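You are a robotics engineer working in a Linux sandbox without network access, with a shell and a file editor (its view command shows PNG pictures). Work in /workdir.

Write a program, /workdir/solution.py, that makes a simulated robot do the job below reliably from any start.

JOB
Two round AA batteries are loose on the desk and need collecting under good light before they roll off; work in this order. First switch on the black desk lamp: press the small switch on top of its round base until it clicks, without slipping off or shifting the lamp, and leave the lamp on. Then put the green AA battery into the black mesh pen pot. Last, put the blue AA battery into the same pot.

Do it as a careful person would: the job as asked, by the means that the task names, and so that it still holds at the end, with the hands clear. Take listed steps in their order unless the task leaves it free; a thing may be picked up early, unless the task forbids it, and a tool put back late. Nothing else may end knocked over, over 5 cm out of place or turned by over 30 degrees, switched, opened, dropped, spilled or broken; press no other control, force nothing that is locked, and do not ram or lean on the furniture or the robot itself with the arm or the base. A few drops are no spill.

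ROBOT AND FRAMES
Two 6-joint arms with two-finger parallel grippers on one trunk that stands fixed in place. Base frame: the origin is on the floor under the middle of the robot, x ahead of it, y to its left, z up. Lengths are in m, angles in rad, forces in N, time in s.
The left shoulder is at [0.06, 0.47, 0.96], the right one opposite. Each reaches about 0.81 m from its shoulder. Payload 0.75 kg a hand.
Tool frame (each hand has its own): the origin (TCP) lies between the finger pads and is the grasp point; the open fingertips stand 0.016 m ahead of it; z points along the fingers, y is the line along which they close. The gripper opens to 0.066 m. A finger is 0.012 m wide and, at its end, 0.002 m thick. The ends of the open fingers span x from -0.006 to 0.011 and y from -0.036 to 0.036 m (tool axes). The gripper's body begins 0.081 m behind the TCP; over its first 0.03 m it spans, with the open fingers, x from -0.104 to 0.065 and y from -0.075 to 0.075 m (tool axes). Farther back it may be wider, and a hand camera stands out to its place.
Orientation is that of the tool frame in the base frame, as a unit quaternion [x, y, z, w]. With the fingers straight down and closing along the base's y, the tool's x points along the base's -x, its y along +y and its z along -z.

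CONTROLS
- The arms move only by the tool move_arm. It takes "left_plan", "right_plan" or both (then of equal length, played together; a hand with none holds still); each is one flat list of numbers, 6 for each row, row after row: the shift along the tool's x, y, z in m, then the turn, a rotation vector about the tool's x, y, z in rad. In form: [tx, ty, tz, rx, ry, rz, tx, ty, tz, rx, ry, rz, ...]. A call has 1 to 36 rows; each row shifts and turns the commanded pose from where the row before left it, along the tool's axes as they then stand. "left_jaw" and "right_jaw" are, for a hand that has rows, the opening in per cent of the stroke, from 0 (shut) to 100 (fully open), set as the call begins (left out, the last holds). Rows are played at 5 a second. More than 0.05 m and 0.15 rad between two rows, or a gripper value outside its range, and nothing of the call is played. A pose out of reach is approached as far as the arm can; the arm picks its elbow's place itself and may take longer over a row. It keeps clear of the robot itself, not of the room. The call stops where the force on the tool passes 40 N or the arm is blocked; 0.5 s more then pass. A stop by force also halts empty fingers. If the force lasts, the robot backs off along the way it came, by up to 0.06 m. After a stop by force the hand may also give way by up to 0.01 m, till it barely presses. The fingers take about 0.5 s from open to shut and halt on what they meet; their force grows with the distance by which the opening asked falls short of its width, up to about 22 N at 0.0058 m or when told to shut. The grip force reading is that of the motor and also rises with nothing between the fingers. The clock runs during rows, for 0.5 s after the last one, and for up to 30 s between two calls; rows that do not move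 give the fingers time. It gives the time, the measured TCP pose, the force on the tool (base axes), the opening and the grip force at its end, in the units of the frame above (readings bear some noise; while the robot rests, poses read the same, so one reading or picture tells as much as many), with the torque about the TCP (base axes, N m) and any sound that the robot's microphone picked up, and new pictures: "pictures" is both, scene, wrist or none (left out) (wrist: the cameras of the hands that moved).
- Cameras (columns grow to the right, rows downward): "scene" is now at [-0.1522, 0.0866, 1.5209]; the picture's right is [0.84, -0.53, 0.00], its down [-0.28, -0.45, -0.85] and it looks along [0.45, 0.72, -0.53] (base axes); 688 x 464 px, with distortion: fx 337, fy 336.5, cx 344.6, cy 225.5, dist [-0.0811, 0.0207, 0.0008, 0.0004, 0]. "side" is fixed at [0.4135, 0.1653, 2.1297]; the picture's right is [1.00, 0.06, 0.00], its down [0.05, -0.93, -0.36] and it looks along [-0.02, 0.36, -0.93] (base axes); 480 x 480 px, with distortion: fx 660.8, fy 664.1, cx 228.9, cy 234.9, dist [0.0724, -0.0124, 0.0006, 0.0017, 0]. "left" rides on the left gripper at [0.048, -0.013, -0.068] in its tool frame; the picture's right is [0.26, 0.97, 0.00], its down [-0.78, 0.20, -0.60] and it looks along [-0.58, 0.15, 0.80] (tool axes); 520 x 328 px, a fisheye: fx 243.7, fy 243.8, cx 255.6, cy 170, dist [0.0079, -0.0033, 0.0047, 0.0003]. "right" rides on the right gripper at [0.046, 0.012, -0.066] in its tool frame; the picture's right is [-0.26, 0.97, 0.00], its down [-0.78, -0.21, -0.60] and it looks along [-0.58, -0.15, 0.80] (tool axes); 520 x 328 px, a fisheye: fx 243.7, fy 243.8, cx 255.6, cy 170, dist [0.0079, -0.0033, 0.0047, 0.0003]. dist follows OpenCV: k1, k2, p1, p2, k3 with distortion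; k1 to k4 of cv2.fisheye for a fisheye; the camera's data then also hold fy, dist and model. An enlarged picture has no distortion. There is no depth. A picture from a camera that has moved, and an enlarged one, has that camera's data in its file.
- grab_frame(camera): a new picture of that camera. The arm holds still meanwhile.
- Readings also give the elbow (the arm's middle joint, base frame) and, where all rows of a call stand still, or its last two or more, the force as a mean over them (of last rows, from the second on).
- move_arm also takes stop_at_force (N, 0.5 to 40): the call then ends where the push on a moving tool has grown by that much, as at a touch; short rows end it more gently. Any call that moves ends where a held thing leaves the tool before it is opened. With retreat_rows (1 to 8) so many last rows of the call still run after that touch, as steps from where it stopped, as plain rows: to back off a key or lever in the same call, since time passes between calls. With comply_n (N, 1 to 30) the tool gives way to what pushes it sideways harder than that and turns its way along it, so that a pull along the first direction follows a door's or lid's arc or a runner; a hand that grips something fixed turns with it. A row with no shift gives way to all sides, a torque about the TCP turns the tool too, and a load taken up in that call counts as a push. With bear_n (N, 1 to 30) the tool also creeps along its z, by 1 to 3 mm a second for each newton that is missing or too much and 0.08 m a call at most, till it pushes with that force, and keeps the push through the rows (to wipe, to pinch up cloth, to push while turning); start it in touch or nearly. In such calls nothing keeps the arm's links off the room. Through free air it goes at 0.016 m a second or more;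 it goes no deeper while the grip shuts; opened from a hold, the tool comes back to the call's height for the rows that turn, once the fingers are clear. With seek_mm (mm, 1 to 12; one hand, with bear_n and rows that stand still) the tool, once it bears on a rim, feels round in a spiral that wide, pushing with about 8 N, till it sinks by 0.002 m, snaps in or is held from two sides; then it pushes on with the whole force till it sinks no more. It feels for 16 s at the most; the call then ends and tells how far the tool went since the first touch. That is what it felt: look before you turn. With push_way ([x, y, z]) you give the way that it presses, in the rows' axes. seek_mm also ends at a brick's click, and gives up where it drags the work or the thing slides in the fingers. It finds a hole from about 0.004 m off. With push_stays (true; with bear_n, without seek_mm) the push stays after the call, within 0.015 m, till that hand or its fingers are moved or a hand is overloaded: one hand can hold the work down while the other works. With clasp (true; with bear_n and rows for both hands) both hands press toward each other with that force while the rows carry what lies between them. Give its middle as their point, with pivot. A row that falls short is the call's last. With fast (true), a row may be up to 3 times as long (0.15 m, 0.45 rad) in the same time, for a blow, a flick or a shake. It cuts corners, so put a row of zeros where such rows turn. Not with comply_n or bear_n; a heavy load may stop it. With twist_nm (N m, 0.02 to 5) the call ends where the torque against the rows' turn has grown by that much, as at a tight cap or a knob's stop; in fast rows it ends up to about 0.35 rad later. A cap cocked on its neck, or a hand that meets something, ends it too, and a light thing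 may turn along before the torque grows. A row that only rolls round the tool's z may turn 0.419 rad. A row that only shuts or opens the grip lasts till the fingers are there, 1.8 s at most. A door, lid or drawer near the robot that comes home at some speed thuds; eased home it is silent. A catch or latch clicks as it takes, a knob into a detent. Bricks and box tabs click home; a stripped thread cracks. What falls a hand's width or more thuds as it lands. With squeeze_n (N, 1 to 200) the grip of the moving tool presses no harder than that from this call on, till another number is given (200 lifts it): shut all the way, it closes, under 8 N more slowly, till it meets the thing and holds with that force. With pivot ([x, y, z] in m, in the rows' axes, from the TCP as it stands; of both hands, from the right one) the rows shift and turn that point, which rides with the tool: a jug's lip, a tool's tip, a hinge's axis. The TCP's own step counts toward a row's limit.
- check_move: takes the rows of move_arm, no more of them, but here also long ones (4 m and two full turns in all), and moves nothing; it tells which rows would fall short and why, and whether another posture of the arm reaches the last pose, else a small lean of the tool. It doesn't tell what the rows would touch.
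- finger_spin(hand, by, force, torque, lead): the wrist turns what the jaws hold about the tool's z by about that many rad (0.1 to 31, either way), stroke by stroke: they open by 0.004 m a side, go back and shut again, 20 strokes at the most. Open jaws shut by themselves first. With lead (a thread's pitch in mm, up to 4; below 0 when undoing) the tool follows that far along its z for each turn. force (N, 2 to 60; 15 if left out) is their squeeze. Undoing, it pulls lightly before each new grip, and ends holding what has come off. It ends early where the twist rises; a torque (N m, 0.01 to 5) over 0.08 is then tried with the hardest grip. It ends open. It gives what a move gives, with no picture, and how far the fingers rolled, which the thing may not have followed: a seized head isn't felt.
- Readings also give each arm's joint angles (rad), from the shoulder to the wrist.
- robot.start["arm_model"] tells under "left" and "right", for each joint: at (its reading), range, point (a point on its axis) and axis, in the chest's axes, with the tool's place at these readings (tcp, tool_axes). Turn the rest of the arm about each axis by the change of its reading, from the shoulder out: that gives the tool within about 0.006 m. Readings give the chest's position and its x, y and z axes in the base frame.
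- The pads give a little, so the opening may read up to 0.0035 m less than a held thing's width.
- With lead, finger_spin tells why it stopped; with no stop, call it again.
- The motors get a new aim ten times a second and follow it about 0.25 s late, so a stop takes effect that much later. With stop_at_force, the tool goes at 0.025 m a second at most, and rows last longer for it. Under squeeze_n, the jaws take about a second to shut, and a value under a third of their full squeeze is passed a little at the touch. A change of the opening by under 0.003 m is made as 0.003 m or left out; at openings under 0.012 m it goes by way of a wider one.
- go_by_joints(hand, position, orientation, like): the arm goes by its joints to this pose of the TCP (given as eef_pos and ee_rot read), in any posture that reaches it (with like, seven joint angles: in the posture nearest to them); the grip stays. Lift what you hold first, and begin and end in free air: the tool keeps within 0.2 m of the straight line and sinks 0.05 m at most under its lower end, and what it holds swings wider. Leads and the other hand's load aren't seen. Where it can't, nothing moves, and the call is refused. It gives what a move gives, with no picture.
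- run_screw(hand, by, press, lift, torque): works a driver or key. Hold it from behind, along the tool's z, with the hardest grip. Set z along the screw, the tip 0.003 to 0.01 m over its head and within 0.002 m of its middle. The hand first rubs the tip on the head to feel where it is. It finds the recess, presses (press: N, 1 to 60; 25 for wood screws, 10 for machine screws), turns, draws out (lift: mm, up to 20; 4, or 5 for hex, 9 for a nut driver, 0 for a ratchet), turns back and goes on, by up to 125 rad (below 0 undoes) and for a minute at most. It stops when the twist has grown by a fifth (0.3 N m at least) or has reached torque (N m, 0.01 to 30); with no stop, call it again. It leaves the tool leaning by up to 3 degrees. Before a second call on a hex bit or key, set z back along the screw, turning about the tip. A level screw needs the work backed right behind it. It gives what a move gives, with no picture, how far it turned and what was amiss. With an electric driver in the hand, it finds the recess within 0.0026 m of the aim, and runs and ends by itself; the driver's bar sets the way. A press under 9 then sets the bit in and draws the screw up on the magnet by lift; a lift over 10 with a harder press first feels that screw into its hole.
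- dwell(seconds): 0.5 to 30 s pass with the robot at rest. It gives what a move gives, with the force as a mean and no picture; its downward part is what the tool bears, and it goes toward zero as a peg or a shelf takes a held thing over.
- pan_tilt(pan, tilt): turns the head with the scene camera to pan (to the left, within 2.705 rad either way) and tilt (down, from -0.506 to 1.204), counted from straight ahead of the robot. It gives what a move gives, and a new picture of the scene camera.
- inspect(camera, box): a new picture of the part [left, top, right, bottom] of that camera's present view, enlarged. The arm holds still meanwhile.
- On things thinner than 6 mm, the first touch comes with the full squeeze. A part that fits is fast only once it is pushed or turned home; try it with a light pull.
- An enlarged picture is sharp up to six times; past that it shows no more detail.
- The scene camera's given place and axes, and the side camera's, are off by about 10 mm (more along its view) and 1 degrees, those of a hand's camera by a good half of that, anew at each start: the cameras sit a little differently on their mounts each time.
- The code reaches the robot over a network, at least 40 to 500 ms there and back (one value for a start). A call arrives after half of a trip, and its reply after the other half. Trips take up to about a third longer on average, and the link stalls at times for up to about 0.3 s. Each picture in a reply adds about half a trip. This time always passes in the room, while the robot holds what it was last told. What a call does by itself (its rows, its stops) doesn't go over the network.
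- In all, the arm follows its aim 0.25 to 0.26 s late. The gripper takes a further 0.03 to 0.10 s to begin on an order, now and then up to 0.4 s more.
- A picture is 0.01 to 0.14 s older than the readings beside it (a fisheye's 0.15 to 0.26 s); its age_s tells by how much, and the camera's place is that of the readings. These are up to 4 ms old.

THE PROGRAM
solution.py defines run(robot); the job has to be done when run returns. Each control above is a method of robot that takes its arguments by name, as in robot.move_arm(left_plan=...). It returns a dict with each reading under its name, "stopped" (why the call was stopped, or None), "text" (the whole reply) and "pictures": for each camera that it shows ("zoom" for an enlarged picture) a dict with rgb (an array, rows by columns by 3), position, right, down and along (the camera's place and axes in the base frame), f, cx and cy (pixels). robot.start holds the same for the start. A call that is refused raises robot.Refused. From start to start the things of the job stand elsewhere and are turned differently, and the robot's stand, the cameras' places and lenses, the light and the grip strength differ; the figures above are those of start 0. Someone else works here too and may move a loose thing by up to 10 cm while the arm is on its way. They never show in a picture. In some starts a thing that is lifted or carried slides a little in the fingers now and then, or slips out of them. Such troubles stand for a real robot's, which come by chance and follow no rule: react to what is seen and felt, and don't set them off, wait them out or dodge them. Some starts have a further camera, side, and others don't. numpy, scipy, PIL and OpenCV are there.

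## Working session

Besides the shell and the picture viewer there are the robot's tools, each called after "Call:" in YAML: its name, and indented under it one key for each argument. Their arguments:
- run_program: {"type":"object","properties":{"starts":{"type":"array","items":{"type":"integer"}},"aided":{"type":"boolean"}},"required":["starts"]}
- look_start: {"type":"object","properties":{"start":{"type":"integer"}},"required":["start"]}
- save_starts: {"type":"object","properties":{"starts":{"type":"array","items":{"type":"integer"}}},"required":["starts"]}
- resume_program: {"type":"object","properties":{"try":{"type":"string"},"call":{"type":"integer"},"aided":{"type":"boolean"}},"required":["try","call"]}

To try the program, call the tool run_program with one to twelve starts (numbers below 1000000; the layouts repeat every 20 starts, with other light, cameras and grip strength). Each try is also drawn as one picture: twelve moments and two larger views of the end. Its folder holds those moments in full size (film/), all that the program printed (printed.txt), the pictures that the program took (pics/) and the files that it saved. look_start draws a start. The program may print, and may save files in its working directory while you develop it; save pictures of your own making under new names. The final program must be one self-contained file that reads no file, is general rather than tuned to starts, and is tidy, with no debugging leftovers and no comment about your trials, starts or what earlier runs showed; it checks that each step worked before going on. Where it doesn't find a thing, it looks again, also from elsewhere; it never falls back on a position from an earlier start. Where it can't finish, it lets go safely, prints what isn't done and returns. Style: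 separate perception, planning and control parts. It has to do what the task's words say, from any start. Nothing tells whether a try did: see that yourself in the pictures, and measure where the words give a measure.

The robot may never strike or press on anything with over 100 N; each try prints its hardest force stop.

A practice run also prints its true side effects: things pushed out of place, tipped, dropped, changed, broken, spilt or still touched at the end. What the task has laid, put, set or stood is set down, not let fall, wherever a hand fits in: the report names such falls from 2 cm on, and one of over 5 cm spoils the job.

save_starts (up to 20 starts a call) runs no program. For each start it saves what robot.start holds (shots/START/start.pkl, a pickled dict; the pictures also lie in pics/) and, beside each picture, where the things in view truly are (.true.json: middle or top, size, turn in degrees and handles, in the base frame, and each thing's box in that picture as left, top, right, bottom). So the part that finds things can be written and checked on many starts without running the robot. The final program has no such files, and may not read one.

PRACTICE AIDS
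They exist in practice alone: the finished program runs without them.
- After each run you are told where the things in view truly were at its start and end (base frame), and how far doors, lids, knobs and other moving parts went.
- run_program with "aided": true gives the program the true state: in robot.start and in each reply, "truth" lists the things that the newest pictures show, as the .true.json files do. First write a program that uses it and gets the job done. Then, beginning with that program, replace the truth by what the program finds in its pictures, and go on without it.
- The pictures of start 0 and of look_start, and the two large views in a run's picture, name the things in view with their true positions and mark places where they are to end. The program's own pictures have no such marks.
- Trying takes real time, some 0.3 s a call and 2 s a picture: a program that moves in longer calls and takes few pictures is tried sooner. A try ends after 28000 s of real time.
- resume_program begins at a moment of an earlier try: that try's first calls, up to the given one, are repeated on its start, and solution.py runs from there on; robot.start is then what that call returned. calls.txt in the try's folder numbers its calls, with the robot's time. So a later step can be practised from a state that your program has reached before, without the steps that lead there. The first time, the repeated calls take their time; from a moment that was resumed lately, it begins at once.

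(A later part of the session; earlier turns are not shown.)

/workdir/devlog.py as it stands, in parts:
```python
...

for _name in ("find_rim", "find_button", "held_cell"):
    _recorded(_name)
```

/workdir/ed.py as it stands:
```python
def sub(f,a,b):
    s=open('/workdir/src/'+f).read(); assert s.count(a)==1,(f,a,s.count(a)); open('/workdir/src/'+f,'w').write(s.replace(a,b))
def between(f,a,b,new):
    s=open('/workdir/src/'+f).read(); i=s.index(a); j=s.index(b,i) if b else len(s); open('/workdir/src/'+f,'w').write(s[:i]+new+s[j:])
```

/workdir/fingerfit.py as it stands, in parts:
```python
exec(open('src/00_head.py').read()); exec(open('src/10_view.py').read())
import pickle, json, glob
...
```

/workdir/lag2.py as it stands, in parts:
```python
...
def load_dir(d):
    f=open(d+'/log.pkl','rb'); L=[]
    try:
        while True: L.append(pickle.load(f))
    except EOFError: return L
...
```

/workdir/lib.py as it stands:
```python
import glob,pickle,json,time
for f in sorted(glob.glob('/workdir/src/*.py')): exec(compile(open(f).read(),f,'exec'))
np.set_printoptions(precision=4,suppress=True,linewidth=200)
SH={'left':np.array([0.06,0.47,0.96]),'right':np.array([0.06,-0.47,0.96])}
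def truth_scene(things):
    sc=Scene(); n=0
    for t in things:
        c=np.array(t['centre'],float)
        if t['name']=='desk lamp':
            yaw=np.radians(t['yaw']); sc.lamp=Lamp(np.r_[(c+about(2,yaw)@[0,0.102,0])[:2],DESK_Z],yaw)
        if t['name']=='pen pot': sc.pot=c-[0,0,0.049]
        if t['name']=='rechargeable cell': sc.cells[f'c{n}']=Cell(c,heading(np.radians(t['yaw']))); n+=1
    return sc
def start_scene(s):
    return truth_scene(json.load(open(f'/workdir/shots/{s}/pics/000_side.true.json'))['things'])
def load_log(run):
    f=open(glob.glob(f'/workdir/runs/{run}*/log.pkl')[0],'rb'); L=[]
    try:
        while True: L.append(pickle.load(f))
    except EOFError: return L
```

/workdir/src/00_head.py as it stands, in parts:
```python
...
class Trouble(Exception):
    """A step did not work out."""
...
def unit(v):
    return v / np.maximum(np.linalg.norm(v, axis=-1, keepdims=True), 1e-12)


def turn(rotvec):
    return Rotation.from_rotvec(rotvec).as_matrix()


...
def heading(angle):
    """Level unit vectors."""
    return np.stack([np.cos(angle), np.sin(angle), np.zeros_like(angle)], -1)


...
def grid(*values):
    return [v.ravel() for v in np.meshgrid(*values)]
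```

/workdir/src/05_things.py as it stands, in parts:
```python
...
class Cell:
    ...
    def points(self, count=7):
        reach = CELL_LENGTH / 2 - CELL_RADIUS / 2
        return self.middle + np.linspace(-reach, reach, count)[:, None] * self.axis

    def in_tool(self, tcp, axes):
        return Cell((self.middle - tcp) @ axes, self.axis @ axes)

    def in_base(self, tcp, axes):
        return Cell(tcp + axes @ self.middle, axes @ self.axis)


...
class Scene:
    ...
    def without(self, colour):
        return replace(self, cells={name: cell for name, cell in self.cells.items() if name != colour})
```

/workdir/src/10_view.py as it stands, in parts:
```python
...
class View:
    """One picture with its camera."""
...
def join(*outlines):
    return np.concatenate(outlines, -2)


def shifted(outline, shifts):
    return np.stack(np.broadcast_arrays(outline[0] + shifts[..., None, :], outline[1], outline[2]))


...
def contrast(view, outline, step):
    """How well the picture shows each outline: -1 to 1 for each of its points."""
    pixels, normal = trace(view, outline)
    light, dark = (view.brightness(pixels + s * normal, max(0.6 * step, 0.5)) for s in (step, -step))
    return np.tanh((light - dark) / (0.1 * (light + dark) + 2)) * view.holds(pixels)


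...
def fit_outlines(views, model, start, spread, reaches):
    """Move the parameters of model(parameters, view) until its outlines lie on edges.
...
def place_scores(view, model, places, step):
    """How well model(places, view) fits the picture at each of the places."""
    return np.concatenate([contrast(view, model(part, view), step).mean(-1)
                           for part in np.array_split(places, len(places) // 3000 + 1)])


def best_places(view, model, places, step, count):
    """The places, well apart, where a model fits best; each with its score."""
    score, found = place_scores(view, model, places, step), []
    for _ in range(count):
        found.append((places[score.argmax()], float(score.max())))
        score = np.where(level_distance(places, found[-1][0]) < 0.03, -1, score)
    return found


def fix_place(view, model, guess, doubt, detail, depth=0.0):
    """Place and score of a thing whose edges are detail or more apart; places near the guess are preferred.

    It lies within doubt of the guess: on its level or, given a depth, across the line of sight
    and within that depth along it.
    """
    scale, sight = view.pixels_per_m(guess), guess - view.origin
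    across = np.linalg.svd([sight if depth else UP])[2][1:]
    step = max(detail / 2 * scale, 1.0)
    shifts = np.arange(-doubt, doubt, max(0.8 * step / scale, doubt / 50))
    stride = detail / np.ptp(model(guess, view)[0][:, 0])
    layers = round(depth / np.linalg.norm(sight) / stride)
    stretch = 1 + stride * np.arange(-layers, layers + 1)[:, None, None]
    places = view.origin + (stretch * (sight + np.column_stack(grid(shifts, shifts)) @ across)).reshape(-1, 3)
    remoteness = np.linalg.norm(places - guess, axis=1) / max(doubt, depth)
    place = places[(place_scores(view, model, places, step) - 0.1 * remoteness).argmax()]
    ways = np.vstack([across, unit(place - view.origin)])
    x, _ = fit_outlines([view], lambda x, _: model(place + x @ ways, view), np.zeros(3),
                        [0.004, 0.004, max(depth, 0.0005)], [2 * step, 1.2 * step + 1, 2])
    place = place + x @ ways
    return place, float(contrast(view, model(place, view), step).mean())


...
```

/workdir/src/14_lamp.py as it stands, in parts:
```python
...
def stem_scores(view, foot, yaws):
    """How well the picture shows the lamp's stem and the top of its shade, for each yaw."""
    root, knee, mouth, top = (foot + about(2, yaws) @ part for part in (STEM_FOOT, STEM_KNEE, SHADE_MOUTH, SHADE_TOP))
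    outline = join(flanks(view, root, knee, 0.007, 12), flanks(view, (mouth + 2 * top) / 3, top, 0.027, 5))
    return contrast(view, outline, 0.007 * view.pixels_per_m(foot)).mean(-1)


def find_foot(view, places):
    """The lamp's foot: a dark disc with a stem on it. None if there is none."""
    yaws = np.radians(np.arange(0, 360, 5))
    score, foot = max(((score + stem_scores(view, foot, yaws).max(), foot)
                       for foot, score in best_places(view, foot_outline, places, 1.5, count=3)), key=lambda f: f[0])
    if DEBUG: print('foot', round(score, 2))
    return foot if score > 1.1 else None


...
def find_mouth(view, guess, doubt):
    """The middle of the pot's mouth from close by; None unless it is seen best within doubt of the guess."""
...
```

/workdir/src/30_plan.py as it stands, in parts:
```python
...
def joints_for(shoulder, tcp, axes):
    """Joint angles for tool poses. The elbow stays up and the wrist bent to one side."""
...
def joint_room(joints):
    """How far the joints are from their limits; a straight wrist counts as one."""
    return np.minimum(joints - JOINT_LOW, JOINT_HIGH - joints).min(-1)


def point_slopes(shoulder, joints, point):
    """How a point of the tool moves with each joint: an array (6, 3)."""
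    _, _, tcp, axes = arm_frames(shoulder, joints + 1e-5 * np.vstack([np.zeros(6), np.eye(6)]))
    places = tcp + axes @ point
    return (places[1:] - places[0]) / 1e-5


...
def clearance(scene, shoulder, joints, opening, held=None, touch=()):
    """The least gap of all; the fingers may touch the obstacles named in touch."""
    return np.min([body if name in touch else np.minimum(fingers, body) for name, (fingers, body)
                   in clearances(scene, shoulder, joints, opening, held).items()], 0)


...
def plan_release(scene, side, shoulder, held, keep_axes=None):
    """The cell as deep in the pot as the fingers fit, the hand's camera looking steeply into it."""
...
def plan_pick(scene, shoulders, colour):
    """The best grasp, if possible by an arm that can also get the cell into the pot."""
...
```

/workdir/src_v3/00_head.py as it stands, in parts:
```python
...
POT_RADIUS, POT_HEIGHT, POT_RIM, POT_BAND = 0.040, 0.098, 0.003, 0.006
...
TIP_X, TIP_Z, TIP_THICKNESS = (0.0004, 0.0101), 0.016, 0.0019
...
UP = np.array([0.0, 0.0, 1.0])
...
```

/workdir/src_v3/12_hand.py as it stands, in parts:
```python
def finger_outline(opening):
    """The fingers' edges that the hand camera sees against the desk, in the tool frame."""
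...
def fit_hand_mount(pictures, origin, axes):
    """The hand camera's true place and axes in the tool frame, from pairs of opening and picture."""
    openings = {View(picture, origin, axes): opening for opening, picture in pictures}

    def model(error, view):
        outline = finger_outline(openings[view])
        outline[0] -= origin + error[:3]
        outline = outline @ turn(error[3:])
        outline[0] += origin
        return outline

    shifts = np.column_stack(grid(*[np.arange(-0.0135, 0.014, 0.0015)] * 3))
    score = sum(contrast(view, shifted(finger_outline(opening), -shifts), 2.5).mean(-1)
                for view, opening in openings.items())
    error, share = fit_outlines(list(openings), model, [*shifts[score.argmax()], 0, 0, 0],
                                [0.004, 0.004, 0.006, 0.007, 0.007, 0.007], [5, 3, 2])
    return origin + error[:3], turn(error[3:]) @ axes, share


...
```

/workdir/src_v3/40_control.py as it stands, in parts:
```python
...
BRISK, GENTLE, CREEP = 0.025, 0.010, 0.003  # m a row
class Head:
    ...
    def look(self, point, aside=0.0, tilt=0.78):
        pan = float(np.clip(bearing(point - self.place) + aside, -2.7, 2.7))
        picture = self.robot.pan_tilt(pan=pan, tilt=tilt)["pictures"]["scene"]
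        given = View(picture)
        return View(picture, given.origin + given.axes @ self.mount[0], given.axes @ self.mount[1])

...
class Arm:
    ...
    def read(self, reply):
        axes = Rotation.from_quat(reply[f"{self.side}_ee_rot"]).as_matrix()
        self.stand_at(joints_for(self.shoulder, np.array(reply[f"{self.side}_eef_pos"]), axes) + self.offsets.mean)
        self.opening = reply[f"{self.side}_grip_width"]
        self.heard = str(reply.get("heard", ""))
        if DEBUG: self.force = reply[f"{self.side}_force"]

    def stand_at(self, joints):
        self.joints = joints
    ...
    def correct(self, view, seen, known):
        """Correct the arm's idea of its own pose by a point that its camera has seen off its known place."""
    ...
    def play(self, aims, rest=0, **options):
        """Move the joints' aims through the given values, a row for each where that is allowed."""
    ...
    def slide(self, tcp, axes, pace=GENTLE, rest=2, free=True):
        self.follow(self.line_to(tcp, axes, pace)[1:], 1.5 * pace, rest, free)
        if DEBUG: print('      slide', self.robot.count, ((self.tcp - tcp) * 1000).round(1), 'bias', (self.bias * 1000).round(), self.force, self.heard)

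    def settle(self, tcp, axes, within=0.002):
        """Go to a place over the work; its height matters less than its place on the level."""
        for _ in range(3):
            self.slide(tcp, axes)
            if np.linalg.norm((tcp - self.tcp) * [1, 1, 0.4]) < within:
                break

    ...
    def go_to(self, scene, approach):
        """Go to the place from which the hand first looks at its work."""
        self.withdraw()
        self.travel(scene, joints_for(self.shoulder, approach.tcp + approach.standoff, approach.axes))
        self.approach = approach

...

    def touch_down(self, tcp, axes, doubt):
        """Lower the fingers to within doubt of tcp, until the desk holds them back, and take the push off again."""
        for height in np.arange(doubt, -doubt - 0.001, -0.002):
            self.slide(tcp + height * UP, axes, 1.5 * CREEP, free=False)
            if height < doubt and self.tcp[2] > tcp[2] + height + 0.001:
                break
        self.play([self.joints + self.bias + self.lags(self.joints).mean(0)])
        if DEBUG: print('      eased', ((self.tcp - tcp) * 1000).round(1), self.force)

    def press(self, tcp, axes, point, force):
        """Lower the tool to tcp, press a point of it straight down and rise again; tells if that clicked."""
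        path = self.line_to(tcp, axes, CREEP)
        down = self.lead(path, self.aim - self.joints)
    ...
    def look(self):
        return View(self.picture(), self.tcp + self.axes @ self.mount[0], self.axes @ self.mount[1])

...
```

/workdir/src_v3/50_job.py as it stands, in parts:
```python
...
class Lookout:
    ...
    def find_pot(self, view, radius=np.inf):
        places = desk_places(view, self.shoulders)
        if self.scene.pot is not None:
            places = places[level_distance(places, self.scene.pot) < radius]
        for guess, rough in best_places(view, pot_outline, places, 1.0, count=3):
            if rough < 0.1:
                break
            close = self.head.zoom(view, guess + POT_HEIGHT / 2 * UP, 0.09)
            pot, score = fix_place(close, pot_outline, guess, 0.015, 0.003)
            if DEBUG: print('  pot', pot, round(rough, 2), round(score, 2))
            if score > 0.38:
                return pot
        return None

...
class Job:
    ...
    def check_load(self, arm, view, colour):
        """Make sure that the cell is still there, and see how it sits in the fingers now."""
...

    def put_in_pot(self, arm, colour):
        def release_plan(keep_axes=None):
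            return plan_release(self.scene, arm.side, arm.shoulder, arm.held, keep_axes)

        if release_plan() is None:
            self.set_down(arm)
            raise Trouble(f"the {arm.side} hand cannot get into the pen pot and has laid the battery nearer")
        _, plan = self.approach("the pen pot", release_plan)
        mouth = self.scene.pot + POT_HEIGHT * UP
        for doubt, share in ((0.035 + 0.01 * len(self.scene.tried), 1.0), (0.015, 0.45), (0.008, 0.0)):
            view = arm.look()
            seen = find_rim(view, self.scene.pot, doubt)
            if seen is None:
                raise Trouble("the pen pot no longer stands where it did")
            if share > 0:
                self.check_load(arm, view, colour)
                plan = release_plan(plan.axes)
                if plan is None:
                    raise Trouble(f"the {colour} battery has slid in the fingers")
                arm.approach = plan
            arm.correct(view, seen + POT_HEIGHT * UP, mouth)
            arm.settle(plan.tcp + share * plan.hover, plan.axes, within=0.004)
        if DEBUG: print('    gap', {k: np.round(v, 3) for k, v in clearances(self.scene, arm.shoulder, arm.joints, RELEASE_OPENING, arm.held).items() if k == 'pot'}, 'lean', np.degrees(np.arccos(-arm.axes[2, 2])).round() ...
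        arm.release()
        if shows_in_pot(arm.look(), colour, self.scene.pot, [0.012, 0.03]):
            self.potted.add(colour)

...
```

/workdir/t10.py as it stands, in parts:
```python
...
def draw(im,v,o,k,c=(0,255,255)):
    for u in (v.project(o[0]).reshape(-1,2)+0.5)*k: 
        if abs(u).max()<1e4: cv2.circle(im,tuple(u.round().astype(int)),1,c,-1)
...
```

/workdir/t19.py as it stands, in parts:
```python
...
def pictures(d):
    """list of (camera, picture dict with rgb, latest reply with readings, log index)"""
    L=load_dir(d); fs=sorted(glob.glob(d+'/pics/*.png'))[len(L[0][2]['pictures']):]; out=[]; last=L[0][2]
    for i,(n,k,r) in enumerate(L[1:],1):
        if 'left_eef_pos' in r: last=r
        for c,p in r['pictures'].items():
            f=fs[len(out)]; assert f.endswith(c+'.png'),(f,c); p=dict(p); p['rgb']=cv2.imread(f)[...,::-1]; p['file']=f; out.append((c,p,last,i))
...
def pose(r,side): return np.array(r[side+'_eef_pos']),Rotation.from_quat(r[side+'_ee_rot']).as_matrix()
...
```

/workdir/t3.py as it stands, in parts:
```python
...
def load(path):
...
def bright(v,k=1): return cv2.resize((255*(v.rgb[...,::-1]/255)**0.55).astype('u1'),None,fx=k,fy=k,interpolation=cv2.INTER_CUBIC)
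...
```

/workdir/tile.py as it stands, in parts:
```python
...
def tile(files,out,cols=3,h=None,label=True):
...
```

```bash
cd /workdir && cat > t44.py <<'E'
from lib import *
for s in range(20):
    sc=start_scene(s); out=[]; t=time.time()
    for c in ('c0','c1'):
        a=plan_pick(sc,SH,c); held=sc.cells[c].in_tool(a.tcp,a.axes); sc=sc.without(c)
        r=plan_release(sc,a.side,SH[a.side],held); q=joints_for(SH[a.side],r.tcp,r.axes); qa=joints_for(SH[a.side],a.tcp,a.axes)
        low=held.in_base(r.tcp,r.axes).points(2)[:,2].min()-0.77
        out.append(f"{a.side[0]} tw {qa[5]:5.2f}->{q[5]:5.2f} lean {np.degrees(np.arccos(-r.axes[2,2])):3.0f} {'top' if r.axes[2,0]>0 else '   '} elev {np.degrees(np.arcsin(-unit(r.axes@[-0.045,0,0.17])[2])):3.0f} low {low:.3f} room {joint_room(q):.2f} gap {clearance(sc,SH[a.side],q,0.02,held):.3f}")
    print(str(s).rjust(2),' | '.join(out),round(time.time()-t,1))
E
python3 t44.py
```

```text
 0 l tw -1.20-> 1.02 lean  18     elev  58 low 0.052 room 0.61 gap 0.009 | l tw -1.02-> 1.02 lean  18     elev  58 low 0.052 room 0.61 gap 0.009 3.2
 1 l tw -2.35->-0.00 lean  18     elev  58 low 0.052 room 0.29 gap 0.009 | l tw  2.50->-0.00 lean  18     elev  58 low 0.046 room 0.29 gap 0.009 3.4
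 2 l tw  0.24->-0.00 lean  18     elev  58 low 0.055 room 0.28 gap 0.009 | l tw -1.75->-0.00 lean  18     elev  58 low 0.052 room 0.28 gap 0.009 2.9
 3 l tw -2.51->-0.00 lean  32     elev  43 low 0.050 room 0.36 gap 0.009 | l tw -1.85->-0.00 lean  32     elev  43 low 0.052 room 0.36 gap 0.009 2.5
 4 l tw -0.93->-0.00 lean  32     elev  43 low 0.062 room 0.25 gap 0.009 | l tw  2.57->-0.00 lean  32     elev  43 low 0.058 room 0.25 gap 0.010 2.4
 5 l tw  2.25->-0.46 lean  32     elev  43 low 0.054 room 0.31 gap 0.009 | l tw -1.55->-0.46 lean  32     elev  43 low 0.054 room 0.31 gap 0.009 2.4
 6 l tw  2.68->-0.00 lean  32     elev  43 low 0.062 room 0.31 gap 0.009 | l tw -2.00-> 0.39 lean  25     elev  50 low 0.050 room 0.38 gap 0.008 2.8
 7 l tw -1.88-> 0.00 lean  18     elev  58 low 0.052 room 0.27 gap 0.009 | l tw  2.16-> 0.00 lean  18     elev  58 low 0.058 room 0.27 gap 0.009 3.5
 8 l tw  2.59-> 0.00 lean  25     elev  50 low 0.047 room 0.36 gap 0.008 | l tw  2.43->-0.89 lean  32     elev  43 low 0.062 room 0.43 gap 0.009 2.8
 9 l tw -0.63-> 1.18 lean  32     elev  43 low 0.059 room 0.32 gap 0.009 | l tw  1.44-> 1.18 lean  32     elev  43 low 0.059 room 0.32 gap 0.009 3.4
10 l tw -1.15-> 0.29 lean  10     elev  65 low 0.065 room 0.35 gap 0.009 | l tw  1.36-> 0.98 lean  18     elev  58 low 0.058 room 0.44 gap 0.009 4.2
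11 l tw -2.19-> 0.00 lean  18     elev  58 low 0.055 room 0.27 gap 0.011 | l tw -2.23->-0.39 lean  25     elev  50 low 0.049 room 0.40 gap 0.008 3.3
12 l tw  0.10->-2.26 lean  32 top elev  72 low 0.073 room 0.37 gap 0.011 | r tw -0.86->-1.59 lean  55 top elev  50 low 0.088 room 0.17 gap 0.009 2.7
13 l tw -0.48->-0.00 lean  32     elev  43 low 0.062 room 0.31 gap 0.009 | l tw  0.20->-0.00 lean  32     elev  43 low 0.073 room 0.25 gap 0.010 3.0
14 l tw  2.07-> 0.00 lean  32     elev  43 low 0.062 room 0.33 gap 0.009 | l tw -1.36-> 0.39 lean  25     elev  50 low 0.049 room 0.35 gap 0.008 3.8
15 l tw -2.21-> 0.46 lean  32     elev  43 low 0.054 room 0.31 gap 0.009 | l tw -2.52-> 0.46 lean  32     elev  43 low 0.050 room 0.31 gap 0.009 2.5
16 l tw -1.49-> 1.00 lean  18     elev  58 low 0.052 room 0.57 gap 0.009 | l tw -2.64-> 1.00 lean  18     elev  58 low 0.056 room 0.57 gap 0.009 3.2
17 l tw  2.63->-0.47 lean  32     elev  43 low 0.056 room 0.36 gap 0.009 | l tw  0.79-> 0.47 lean  32     elev  43 low 0.067 room 0.38 gap 0.009 2.8
18 l tw -1.57-> 0.33 lean  18     elev  58 low 0.052 room 0.31 gap 0.009 | l tw  0.97-> 0.33 lean  18     elev  58 low 0.055 room 0.31 gap 0.009 3.7
19 l tw  0.79-> 0.98 lean  18     elev  58 low 0.053 room 0.48 gap 0.009 | l tw -2.15-> 0.98 lean  18     elev  58 low 0.049 room 0.48 gap 0.009 4.0
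```

```bash
cd /workdir && cat > t45.py <<'E'
from lib import *
import re,sys
for d in sorted(sum((glob.glob(f'runs/{p}*') for p in sys.argv[1:]),[])):
    L=load_log(d[5:]+'/../'+d[5:]) if 0 else None
    f=open(d+'/log.pkl','rb'); st=pickle.load(f)[2]; side=None; out=[]
    for l in open(d+'/debug.txt'):
        if l.startswith('APPROACH'): side='left' if ' left ' in l else 'right'
        if 'mount' in l:
            v=np.array(re.findall(r'-?\d+\.\d*',l),float); tcp=np.array(st[side+'_eef_pos']); A=Rotation.from_quat(st[side+'_ee_rot']).as_matrix()
            o=(np.array(st['pictures'][side]['position'])-tcp)@A
            out.append(f"{side[0]} given {(o*1000).round()} fit {(v[:3]*1000).round()} {v[3]}")
    print(d[5:].ljust(13),' | '.join(out))
E
python3 t45.py 016 023 024
```

```text
016_start100  l given [ 47. -11. -68.] fit [ 49.  -5. -65.] 0.77
016_start69   r given [ 47.  13. -68.] fit [ 48.  21. -64.] 0.82 | l given [ 47. -13. -68.] fit [ 58. -10. -67.] 0.8
016_start72   r given [ 48.  12. -68.] fit [ 42.   8. -58.] 0.57 | l given [ 47. -14. -68.] fit [ 52.  -8. -74.] 0.86
023_start0    l given [ 48. -13. -68.] fit [ 56. -14. -67.] 0.76
023_start1    r given [ 48.  13. -68.] fit [ 48.  10. -59.] 0.69 | l given [ 48. -12. -68.] fit [ 52. -13. -64.] 0.77
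023_start2    r given [ 48.  12. -68.] fit [ 55.   9. -67.] 0.73 | l given [ 48. -13. -68.] fit [ 45.  -8. -65.] 0.85
023_start3    r given [ 47.  13. -68.] fit [ 42.   7. -56.] 0.82 | l given [ 47. -14. -68.] fit [ 52. -14. -70.] 0.85
023_start4    r given [ 47.  13. -68.] fit [ 43.  18. -68.] 0.79 | l given [ 46. -13. -68.] fit [ 50. -14. -61.] 0.85
023_start5    r given [ 48.  13. -68.] fit [ 45.  14. -62.] 0.8 | l given [ 49. -12. -68.] fit [ 50. -10. -62.] 0.89
024_start10   r given [ 48.  13. -68.] fit [ 46.   7. -60.] 0.77 | l given [ 48. -12. -68.] fit [ 50. -12. -71.] 0.86
024_start11   r given [ 48.  13. -68.] fit [ 49.  13. -74.] 0.9 | l given [ 48. -12. -68.] fit [ 46.  -8. -64.] 0.82
024_start12   r given [ 47.  12. -68.] fit [ 47.   6. -58.] 0.62 | l given [ 48. -14. -68.] fit [ 50. -15. -67.] 0.85
024_start6    r given [ 47.  13. -68.] fit [ 56.  16. -68.] 0.82 | l given [ 47. -12. -68.] fit [ 51. -16. -75.] 0.77
024_start7    r given [ 48.  13. -68.] fit [ 49.   6. -66.] 0.63 | l given [ 47. -12. -68.] fit [ 56. -12. -76.] 0.89
024_start8    r given [ 47.  12. -68.] fit [ 44.  13. -58.] 0.84 | l given [ 48. -13. -68.] fit [ 45. -11. -65.] 0.89
024_start9    r given [ 48.  12. -68.] fit [ 55.  18. -71.] 0.81 | l given [ 48. -13. -68.] fit [ 42. -11. -67.] 0.87
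```

```bash
cd /workdir && cat > t46.py <<'E'
from t19 import *
import sys
ims=[]
for d in sys.argv[1:]:
    d='runs/'+d; side='right'
    P=[x for x in pictures(d) if x[0]==side]; L=load_dir(d); st=L[0][2]; tcp,A=pose(st,side); c=dict(st['pictures'][side]); c['rgb']=cv2.imread(d+'/pics/000_right.png')[...,::-1] if glob.glob(d+'/pics/000_right.png') else cv2.imread(sorted(glob.glob(d+'/pics/*_right.png'))[0])[...,::-1]
    o=(c['position']-tcp)@A; ax=A.T@np.column_stack([c['right'],c['down'],c['along']])
    pics=[(st['right_grip_width'],c),(0.066,P[0][1]),(0.0,P[1][1])]
    o2,ax2,sh=fit_hand_mount(pics,o,ax); print(o2,np.degrees(Rotation.from_matrix(ax2@ax.T).as_rotvec()),sh)
    for op,p in pics:
        v=View(p,o2,ax2); im=bright(v,1.1); draw(im,v,finger_outline(op),1.1); ims.append(im)
tile(ims,'t.png',3)
E
python3 t46.py 024_start12 016_start72 024_start7 023_start3
```

```text
[ 0.0466  0.0064 -0.0582] [ 0.3235  0.0327 -0.7081] 0.625
[ 0.042   0.0083 -0.0575] [ 0.2449 -0.0992 -0.8992] 0.5654761904761905
[ 0.0489  0.0061 -0.0658] [ 0.3088  0.0435 -0.7998] 0.6309523809523809
[ 0.0421  0.0072 -0.0565] [ 0.0729 -0.0464  0.3593] 0.8214285714285714
```

View /workdir/t.png

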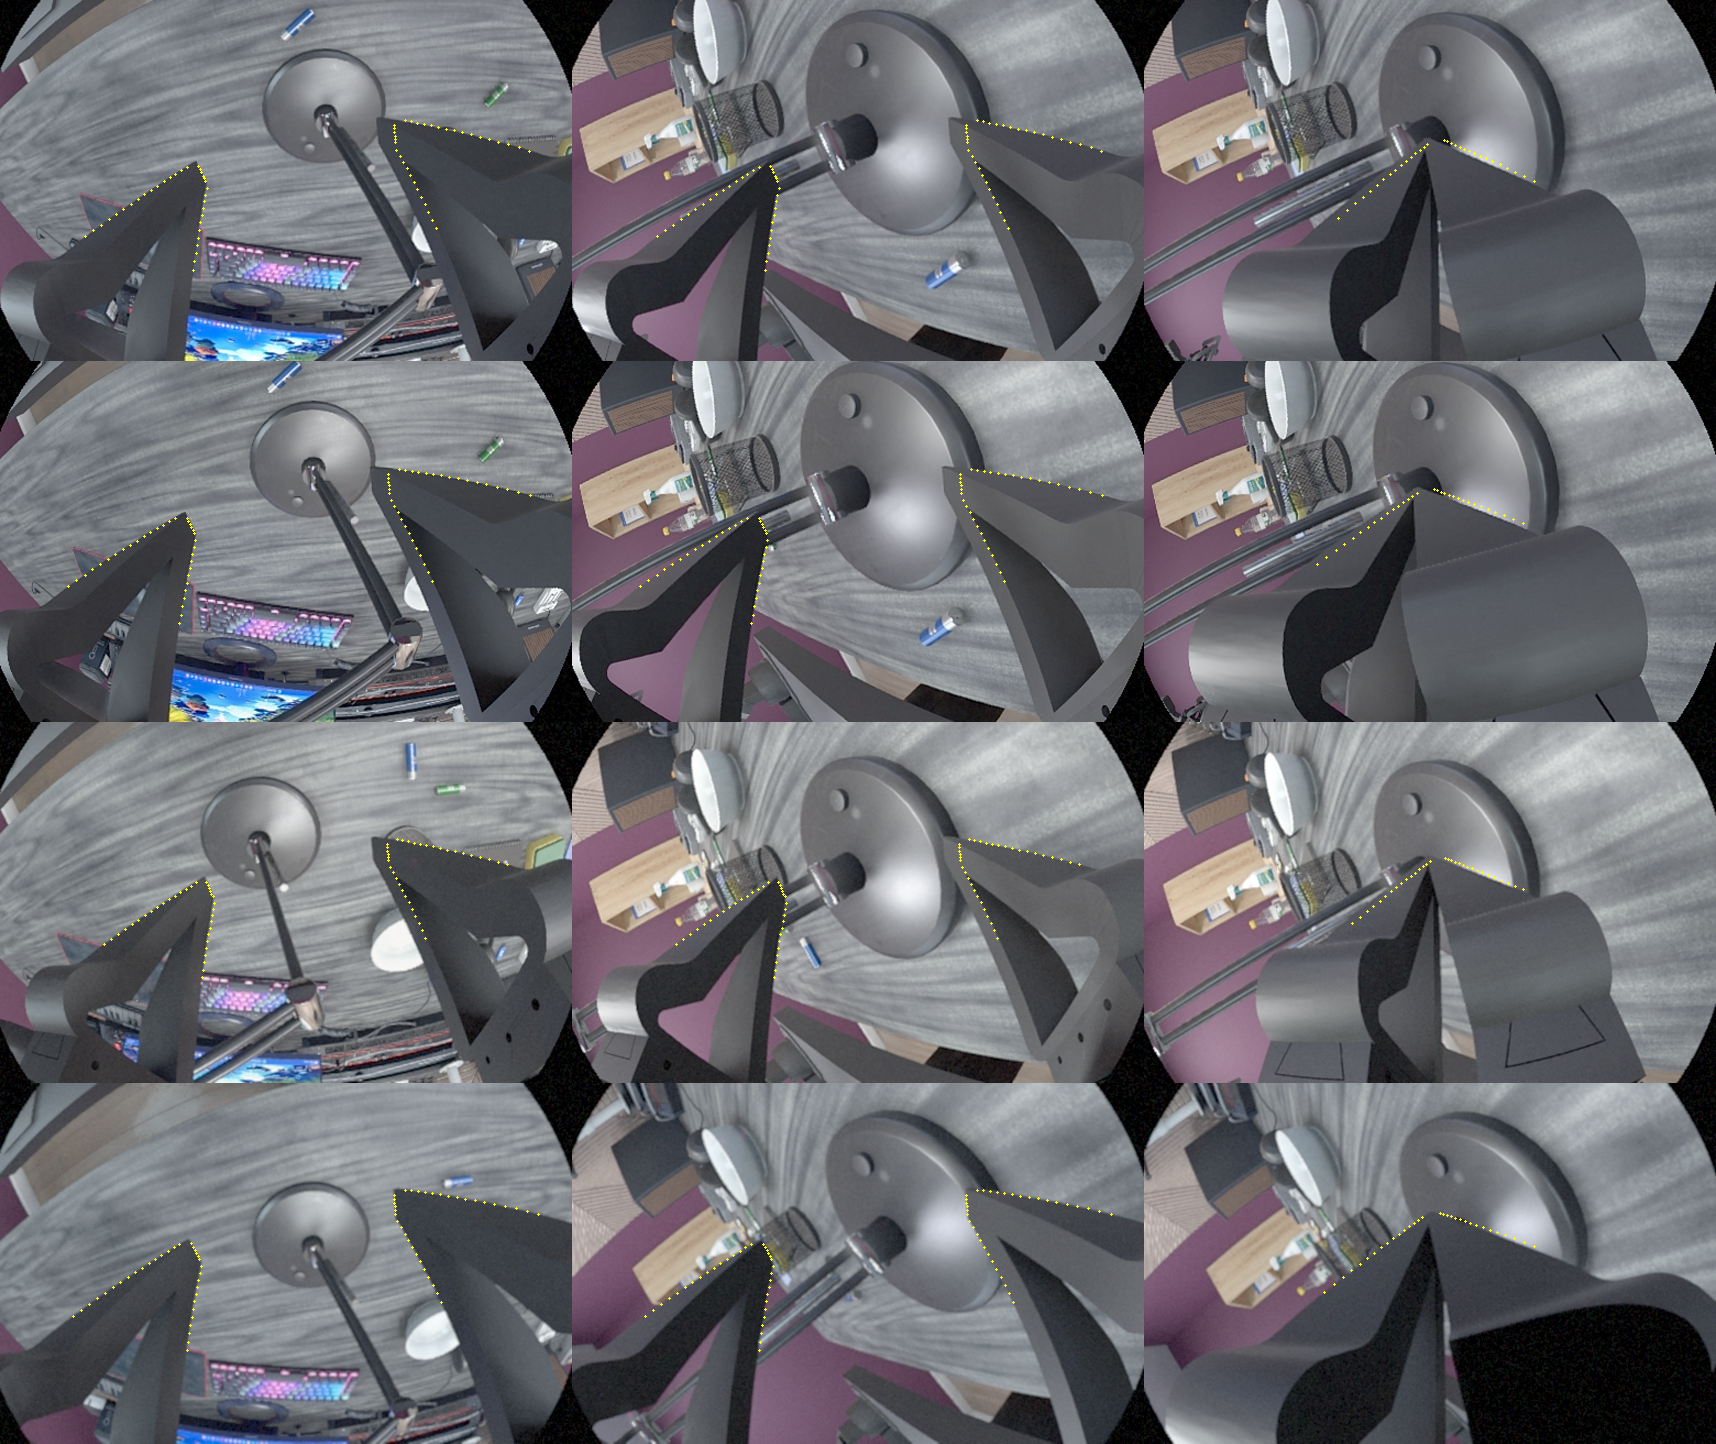

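```bash
cd /workdir && cat > t47.py <<'E'
from t19 import *
import sys
def cases(pats):
    for d in sorted(sum((glob.glob(f'runs/{p}*') for p in pats),[])):
        PP=pictures(d); L=load_dir(d); st=L[0][2]
        for side in ('right','left'):
            P=[x for x in PP if x[0]==side]
            if len(P)<2: continue
            tcp,A=pose(st,side); c=dict(st['pictures'][side]); c['rgb']=cv2.imread(sorted(glob.glob(d+f'/pics/*_{side}.png'))[0])[...,::-1]
            o=(c['position']-tcp)@A; ax=A.T@np.column_stack([c['right'],c['down'],c['along']])
            yield d[5:]+side[0],[(st[side+'_grip_width'],c),(0.066,P[0][1]),(0.0,P[1][1])],o,ax
def multi(pictures,origin,axes,K=6):
    openings = {View(picture, origin, axes): opening for opening, picture in pictures}
    def model(error, view):
        outline = finger_outline(openings[view]); outline[0] -= origin + error[:3]; outline = outline @ turn(error[3:]); outline[0] += origin
        return outline
    shifts = np.column_stack(grid(*[np.arange(-0.018, 0.0181, 0.0015)] * 3))
    score = sum(contrast(view, shifted(finger_outline(opening), -shifts), 2.5).mean(-1) for view, opening in openings.items())/3
    out=[]
    for _ in range(K):
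        s=shifts[score.argmax()]; sc=score.max(); score=np.where(np.linalg.norm(shifts-s,axis=1)<0.003,-1,score)
        e,share=fit_outlines(list(openings), model, [*s, 0, 0, 0],[0.004, 0.004, 0.006, 0.007, 0.007, 0.007], [5, 3, 2])
        out.append((e,share,sc,np.mean([contrast(v,model(e,v),1.5).mean() for v in openings])))
    return out
if __name__=='__main__':
    C=list(cases(['016','023','024'])); pickle.dump(C,open('t47.pkl','wb'))
    for n,p,o,ax in C:
        out=multi(p,o,ax); b=max(out,key=lambda r:r[1]); f=out[0]
        print(n.ljust(14),'first',(f[0][:3]*1000).round(),np.round(f[1:],2),'best',[i for i,r in enumerate(out) if r is b],(b[0][:3]*1000).round(),np.degrees(b[0][3:]).round(1),np.round(b[1:],2))
E
python3 t47.py
```

```text
016_start100l  first [1. 6. 2.] [0.77 0.74 0.69] best [0] [1. 6. 2.] [-0.2 -0.   0.3] [0.77 0.74 0.69]
016_start69r   first [0. 8. 4.] [0.82 0.98 0.95] best [0] [0. 8. 4.] [ 0.3 -0.4  0.1] [0.82 0.98 0.95]
016_start69l   first [12.  2.  1.] [0.8  0.83 0.79] best [0] [12.  2.  1.] [ 0.1  0.2 -0.1] [0.8  0.83 0.79]
016_start72r   first [-5. -4. 10.] [0.57 0.61 0.48] best [1] [-3.  0.  3.] [ 0.1 -0.2  0.1] [0.75 0.6  0.55]
016_start72l   first [ 5.  6. -6.] [0.86 0.96 0.95] best [0] [ 5.  6. -6.] [ 0.1 -0.2 -0.4] [0.86 0.96 0.95]
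023_start0l    first [ 9. -0.  0.] [0.76 0.91 0.87] best [2] [ 9. -0.  0.] [ 0.   0.1 -0.4] [0.76 0.87 0.87]
023_start1r    first [ 0. -3.  9.] [0.69 0.72 0.62] best [0] [ 0. -3.  9.] [ 0.1 -0.1  0.6] [0.69 0.72 0.62]
023_start1l    first [ 3. -0.  4.] [0.77 0.94 0.92] best [1] [ 3. -0.  4.] [-0.3  0.1 -0. ] [0.78 0.93 0.92]
023_start2r    first [ 7. -3.  1.] [0.73 0.76 0.64] best [4] [ 7. -3.  1.] [0.3 0.  0.2] [0.73 0.7  0.64]
023_start2l    first [-3.  6.  3.] [0.85 0.98 0.97] best [0] [-3.  6.  3.] [-0.3 -0.1  0.2] [0.85 0.98 0.97]
023_start3r    first [-5. -5. 12.] [0.82 0.9  0.85] best [0] [-5. -5. 12.] [ 0.1 -0.   0.4] [0.82 0.9  0.85]
023_start3l    first [ 5. -1. -2.] [0.85 0.96 0.94] best [0] [ 5. -1. -2.] [ 0.   0.2 -0. ] [0.85 0.96 0.94]
023_start4r    first [-4.  6.  0.] [0.79 0.72 0.66] best [3] [-4.  6.  0.] [0.1 0.2 0. ] [0.8  0.62 0.66]
023_start4l    first [ 3. -1.  7.] [0.85 0.97 0.94] best [0] [ 3. -1.  7.] [ 0.1  0.2 -0.5] [0.85 0.97 0.94]
023_start5r    first [-3.  1.  6.] [0.8  0.73 0.7 ] best [0] [-3.  1.  6.] [-0.3 -0.1 -0. ] [0.8  0.73 0.7 ]
023_start5l    first [1. 2. 6.] [0.89 0.98 0.93] best [0] [1. 2. 6.] [-0.  0. -0.] [0.89 0.98 0.93]
024_start10r   first [-1. -6.  9.] [0.77 0.97 0.95] best [0] [-1. -6.  9.] [ 0.2 -0.1 -0.2] [0.77 0.97 0.95]
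024_start10l   first [ 2.  0. -3.] [0.86 0.97 0.95] best [0] [ 2.  0. -3.] [-0.1 -0.5 -0.2] [0.86 0.97 0.95]
024_start11r   first [ 1. -0. -6.] [0.9  0.97 0.97] best [3] [ 1. -0. -6.] [ 0.2  0.2 -0.2] [0.91 0.88 0.97]
024_start11l   first [-1.  4.  3.] [0.82 0.97 0.97] best [0] [-1.  4.  3.] [-0.3  0.4  0.1] [0.82 0.97 0.97]
024_start12r   first [-1. -6. 10.] [0.62 0.63 0.5 ] best [1] [ 2. -2.  2.] [-0.1  0.1  0.4] [0.77 0.61 0.58]
024_start12l   first [ 2. -1.  0.] [0.85 0.95 0.93] best [0] [ 2. -1.  0.] [ 0.   0.3 -0.2] [0.85 0.95 0.93]
024_start6r    first [ 8.  3. -0.] [0.82 0.85 0.74] best [0] [ 8.  3. -0.] [-0.1  0.1 -0. ] [0.82 0.85 0.74]
024_start6l    first [ 4. -4. -7.] [0.77 0.67 0.64] best [0] [ 4. -4. -7.] [-0.3  0.3  0.3] [0.77 0.67 0.64]
024_start7r    first [ 1. -7.  2.] [0.63 0.75 0.65] best [2] [ 4. -3. -6.] [ 0.  -0.   0.3] [0.77 0.69 0.59]
024_start7l    first [ 8. -0. -8.] [0.89 1.   0.99] best [0] [ 8. -0. -8.] [ 0.1  0.2 -0.3] [0.89 1.   0.99]
024_start8r    first [-3.  1. 10.] [0.84 0.81 0.78] best [2] [-3.  1. 10.] [-0.1 -0.2 -0. ] [0.85 0.68 0.78]
024_start8l    first [-3.  2.  3.] [0.89 0.98 0.94] best [0] [-3.  2.  3.] [ 0.2 -0.2 -0.4] [0.89 0.98 0.94]
024_start9r    first [ 7.  6. -3.] [0.81 0.97 0.96] best [2] [ 7.  6. -3.] [0.  0.1 0.3] [0.82 0.93 0.96]
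024_start9l    first [-6.  2.  1.] [0.87 0.88 0.87] best [2] [-6.  2.  1.] [-0.  -0.1  0.2] [0.89 0.82 0.87]
```

```bash
cd /workdir && python3 - <<'E'
from ed import *
between('10_view.py','def best_places(','def fix_place(','''def peaks(places, score, apart, count):
    """The places with the best scores that lie apart from each other; each with its score."""
    found = []
    for _ in range(count):
        found.append((places[score.argmax()], float(score.max())))
        score = np.where(np.linalg.norm(places - found[-1][0], axis=1) < apart, -np.inf, score)
    return found


''')
sub('14_lamp.py','''    score, foot = max(((score + stem_scores(view, foot, yaws).max(), foot)
                       for foot, score in best_places(view, foot_outline, places, 1.5, count=3)), key=lambda f: f[0])
''','''    discs = peaks(places, place_scores(view, foot_outline, places, 1.5), 0.03, 3)
    score, foot = max(((score + stem_scores(view, foot, yaws).max(), foot) for foot, score in discs), key=lambda f: f[0])
''')
sub('50_job.py','best_places(view, pot_outline, places, 1.0, count=3)','peaks(places, place_scores(view, pot_outline, places, 1.0), 0.03, 3)')
between('12_hand.py','    shifts = np.column_stack','    return origin + error','''    shifts = np.column_stack(grid(*[np.arange(-0.018, 0.0181, 0.0015)] * 3))
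    score = sum(contrast(view, shifted(finger_outline(opening), -shifts), 2.5).mean(-1)
                for view, opening in openings.items())
    fits = [fit_outlines(list(openings), model, [*shift, 0, 0, 0], [0.004, 0.004, 0.006] + [0.007] * 3, [5, 3, 2])
            for shift, _ in peaks(shifts, score, 0.003, 10)]
    error, share = max(fits, key=lambda fit: fit[1])
''')
E
cat > t48.py <<'E'
from t19 import *
C=pickle.load(open('t47.pkl','rb')); ims=[]
for n,pics,o,ax in C:
    if n not in ('016_start72r','024_start12r','024_start7r','023_start1r'): continue
    t=time.time(); o2,ax2,sh=fit_hand_mount(pics,o,ax); print(n,(o2-o)*1000,sh,time.time()-t)
    for op,p in pics:
        v=View(p,o2,ax2); im=bright(v,1.4); draw(im,v,finger_outline(op),1.4); ims.append(im[100:380,60:700])
tile(ims,'t.png',3)
E
python3 t48.py
```

```text
016_start72r [-3.2837  0.1504  2.7554] 0.75 1.0055484771728516
023_start1r [ 0.03   -2.984   9.1471] 0.6904761904761905 0.8643708229064941
024_start12r [ 1.6486 -1.9299  2.126 ] 0.7738095238095238 0.8760836124420166
024_start7r [ 3.9911 -3.0953 -5.8156] 0.7678571428571429 0.852278470993042
```

View /workdir/t.png

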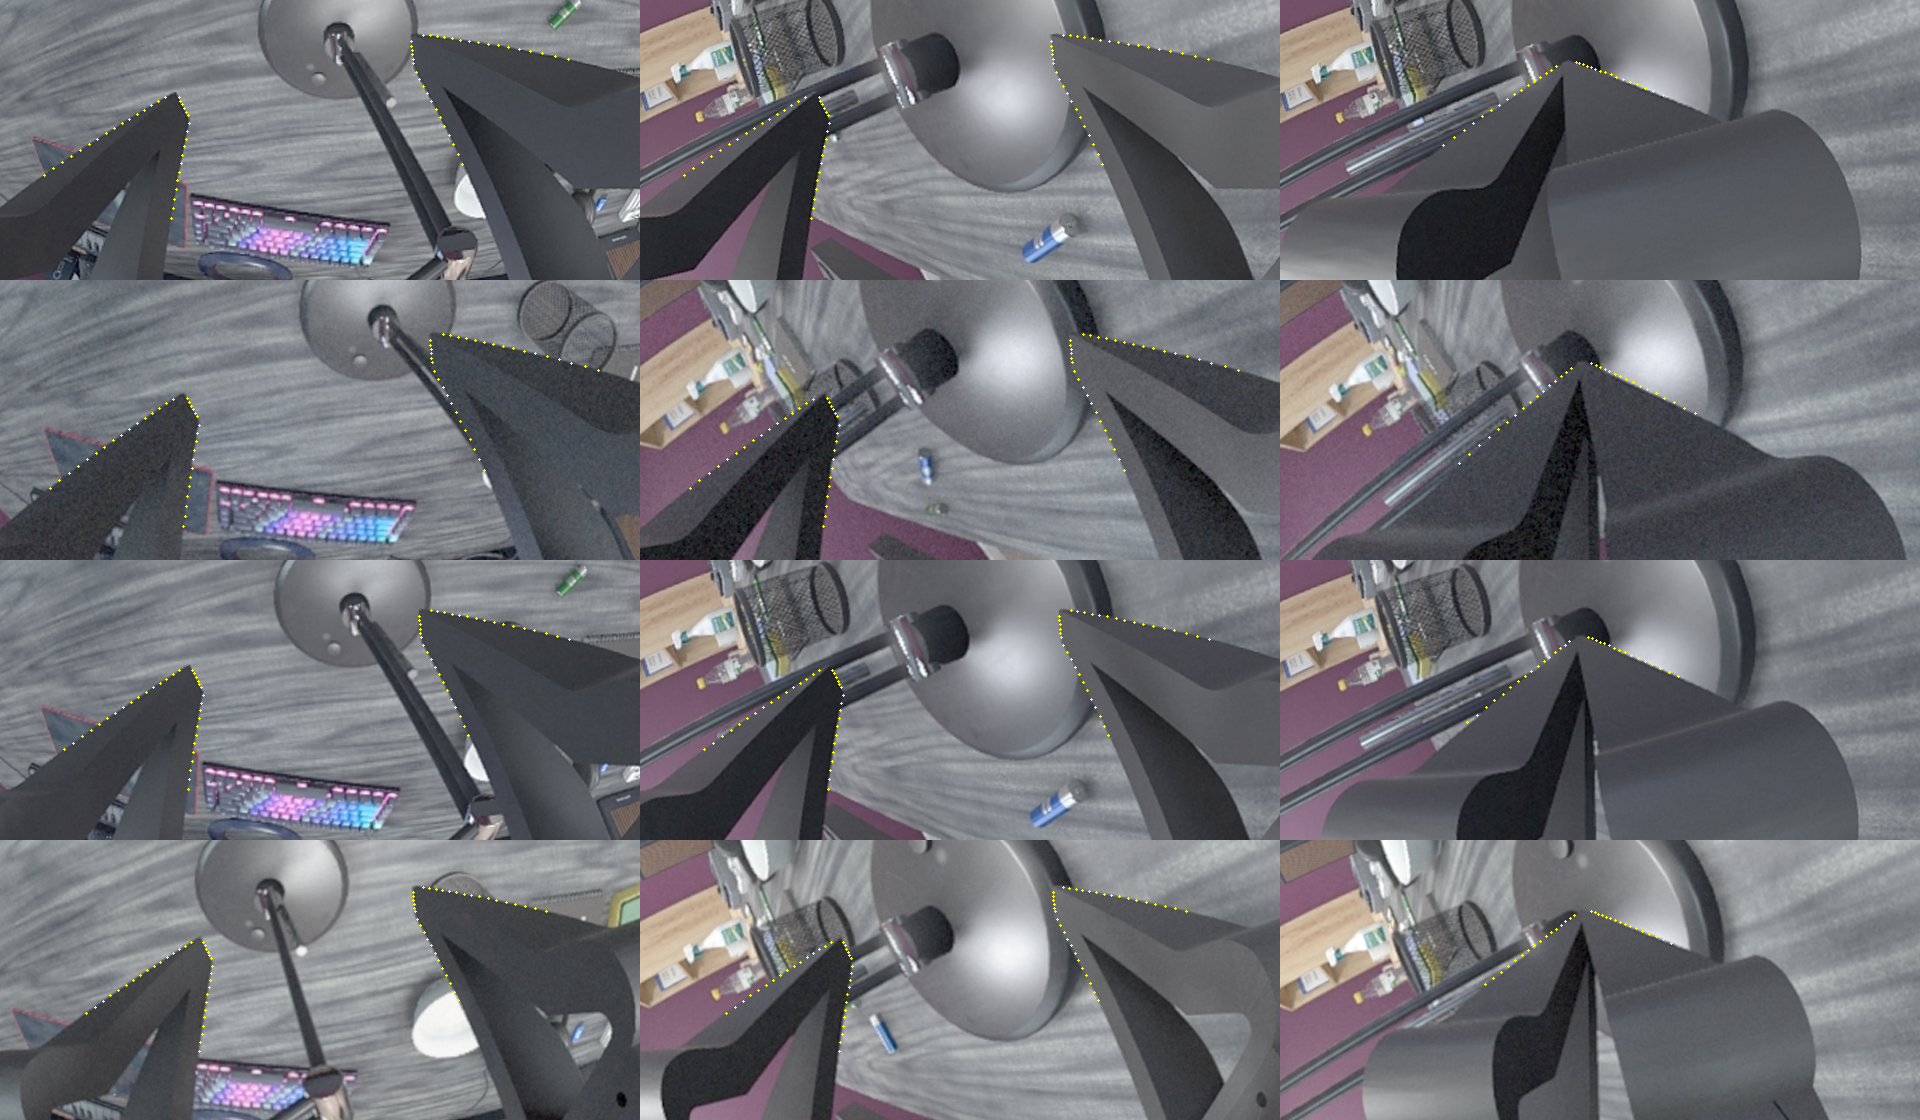

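```bash
cd /workdir && python3 - <<'E'
from ed import *
sub('40_control.py','''        self.heard = str(reply.get("heard", ""))
        if DEBUG: self.force = reply[f"{self.side}_force"]
''','''        self.force = reply[f"{self.side}_force"]
        self.heard = str(reply.get("heard", ""))
''')
between('40_control.py','    def touch_down(','        if DEBUG: print(\'      eased','''    def touch_down(self, tcp, axes, doubt):
        """Lower the tool to about tcp, until the desk holds it back, and take most of the push off again."""
        self.slide(tcp + doubt * UP, axes, 1.5 * CREEP, free=False)
        friction = self.force[2]
        for height in np.arange(doubt - 0.002, -doubt - 0.003, -0.002):
            self.slide(tcp + height * UP, axes, free=False)
            if self.tcp[2] > tcp[2] + height + 0.001 and self.force[2] > friction + 2:
                break
        lags = self.lags(self.joints)
        sinking = np.where(point_slopes(self.shoulder, self.joints, [0, 0, TIP_Z])[:, 2] < 0, *lags)
        self.play([self.joints + self.bias + (sinking + lags.mean(0)) / 2])
''')
between('50_job.py','        mouth = self.scene.pot + POT_HEIGHT','        if DEBUG: print(\'    gap','''        first_doubt = 0.03 + 0.01 * len(self.scene.tried)
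        for doubt, share in ((first_doubt, 1.0), (0.018, 0.45), (0.012, 0.0)):
            view = arm.look()
            seen = self.check_mouth(view, doubt)
            if share > 0:
                self.check_load(arm, view, colour)
                plan = release_plan(plan.axes)
                if plan is None:
                    raise Trouble(f"the {colour} battery has slid in the fingers")
                arm.approach = plan
            arm.correct(view, seen, self.scene.mouth)
            arm.settle(plan.tcp + share * plan.hover, plan.axes, within=0.004)
        self.check_mouth(arm.look(), 0.012)
''')
sub('50_job.py','''    def put_in_pot(''','''    def check_mouth(self, view, doubt):
        seen = find_mouth(view, self.scene.mouth, doubt)
        if seen is None:
            raise Trouble("the pen pot no longer stands where it did")
        return seen

    def put_in_pot(''')
E
sed -i 's/"find_rim", /"find_mouth", /' devlog.py
cat > exp5.py <<'E'


_put = Job.put_in_pot


def _fake(self, arm, colour):
    rng = np.random.default_rng(len(self.potted) + int(1000 * self.scene.pot[0]))
    real = self.scene.pot
    plan = plan_release(self.scene, arm.side, arm.shoulder, arm.held)
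    arm.go_to(self.scene, plan)
    view = arm.look()
    arm.correct(view, self.check_mouth(view, 0.03), self.scene.mouth)
    for k in range(30):
        d = rng.uniform(0.03, 0.1) * heading(rng.uniform(0, 6.28))
        way = joints_for(arm.shoulder, plan.tcp + d + np.array([plan.standoff, plan.hover + 0.008 * UP]), plan.axes[None])
        if joint_room(way).min() < 0.05 or clearance(self.scene, arm.shoulder, way, 0.014, arm.held).min() < 0.01:
            continue
        for step, doubt in ((plan.standoff, 0.03), (plan.hover + 0.008 * UP, 0.018)):
            arm.slide(plan.tcp + d + step, plan.axes, BRISK)
            print("FAKE", (d * 1000).round(), doubt, find_mouth(arm.look(), self.scene.mouth + d, doubt) is None)
        arm.slide(plan.tcp + d + plan.standoff, plan.axes, BRISK)
        self.fakes = getattr(self, "fakes", 0) + 1
        if self.fakes % 8 == 0:
            break
    arm.slide(plan.tcp + plan.standoff, plan.axes, BRISK)
    _put(self, arm, colour)


Job.put_in_pot = _fake
E
python3 build.py -d exp5.py
```

```text
1548 lines
```

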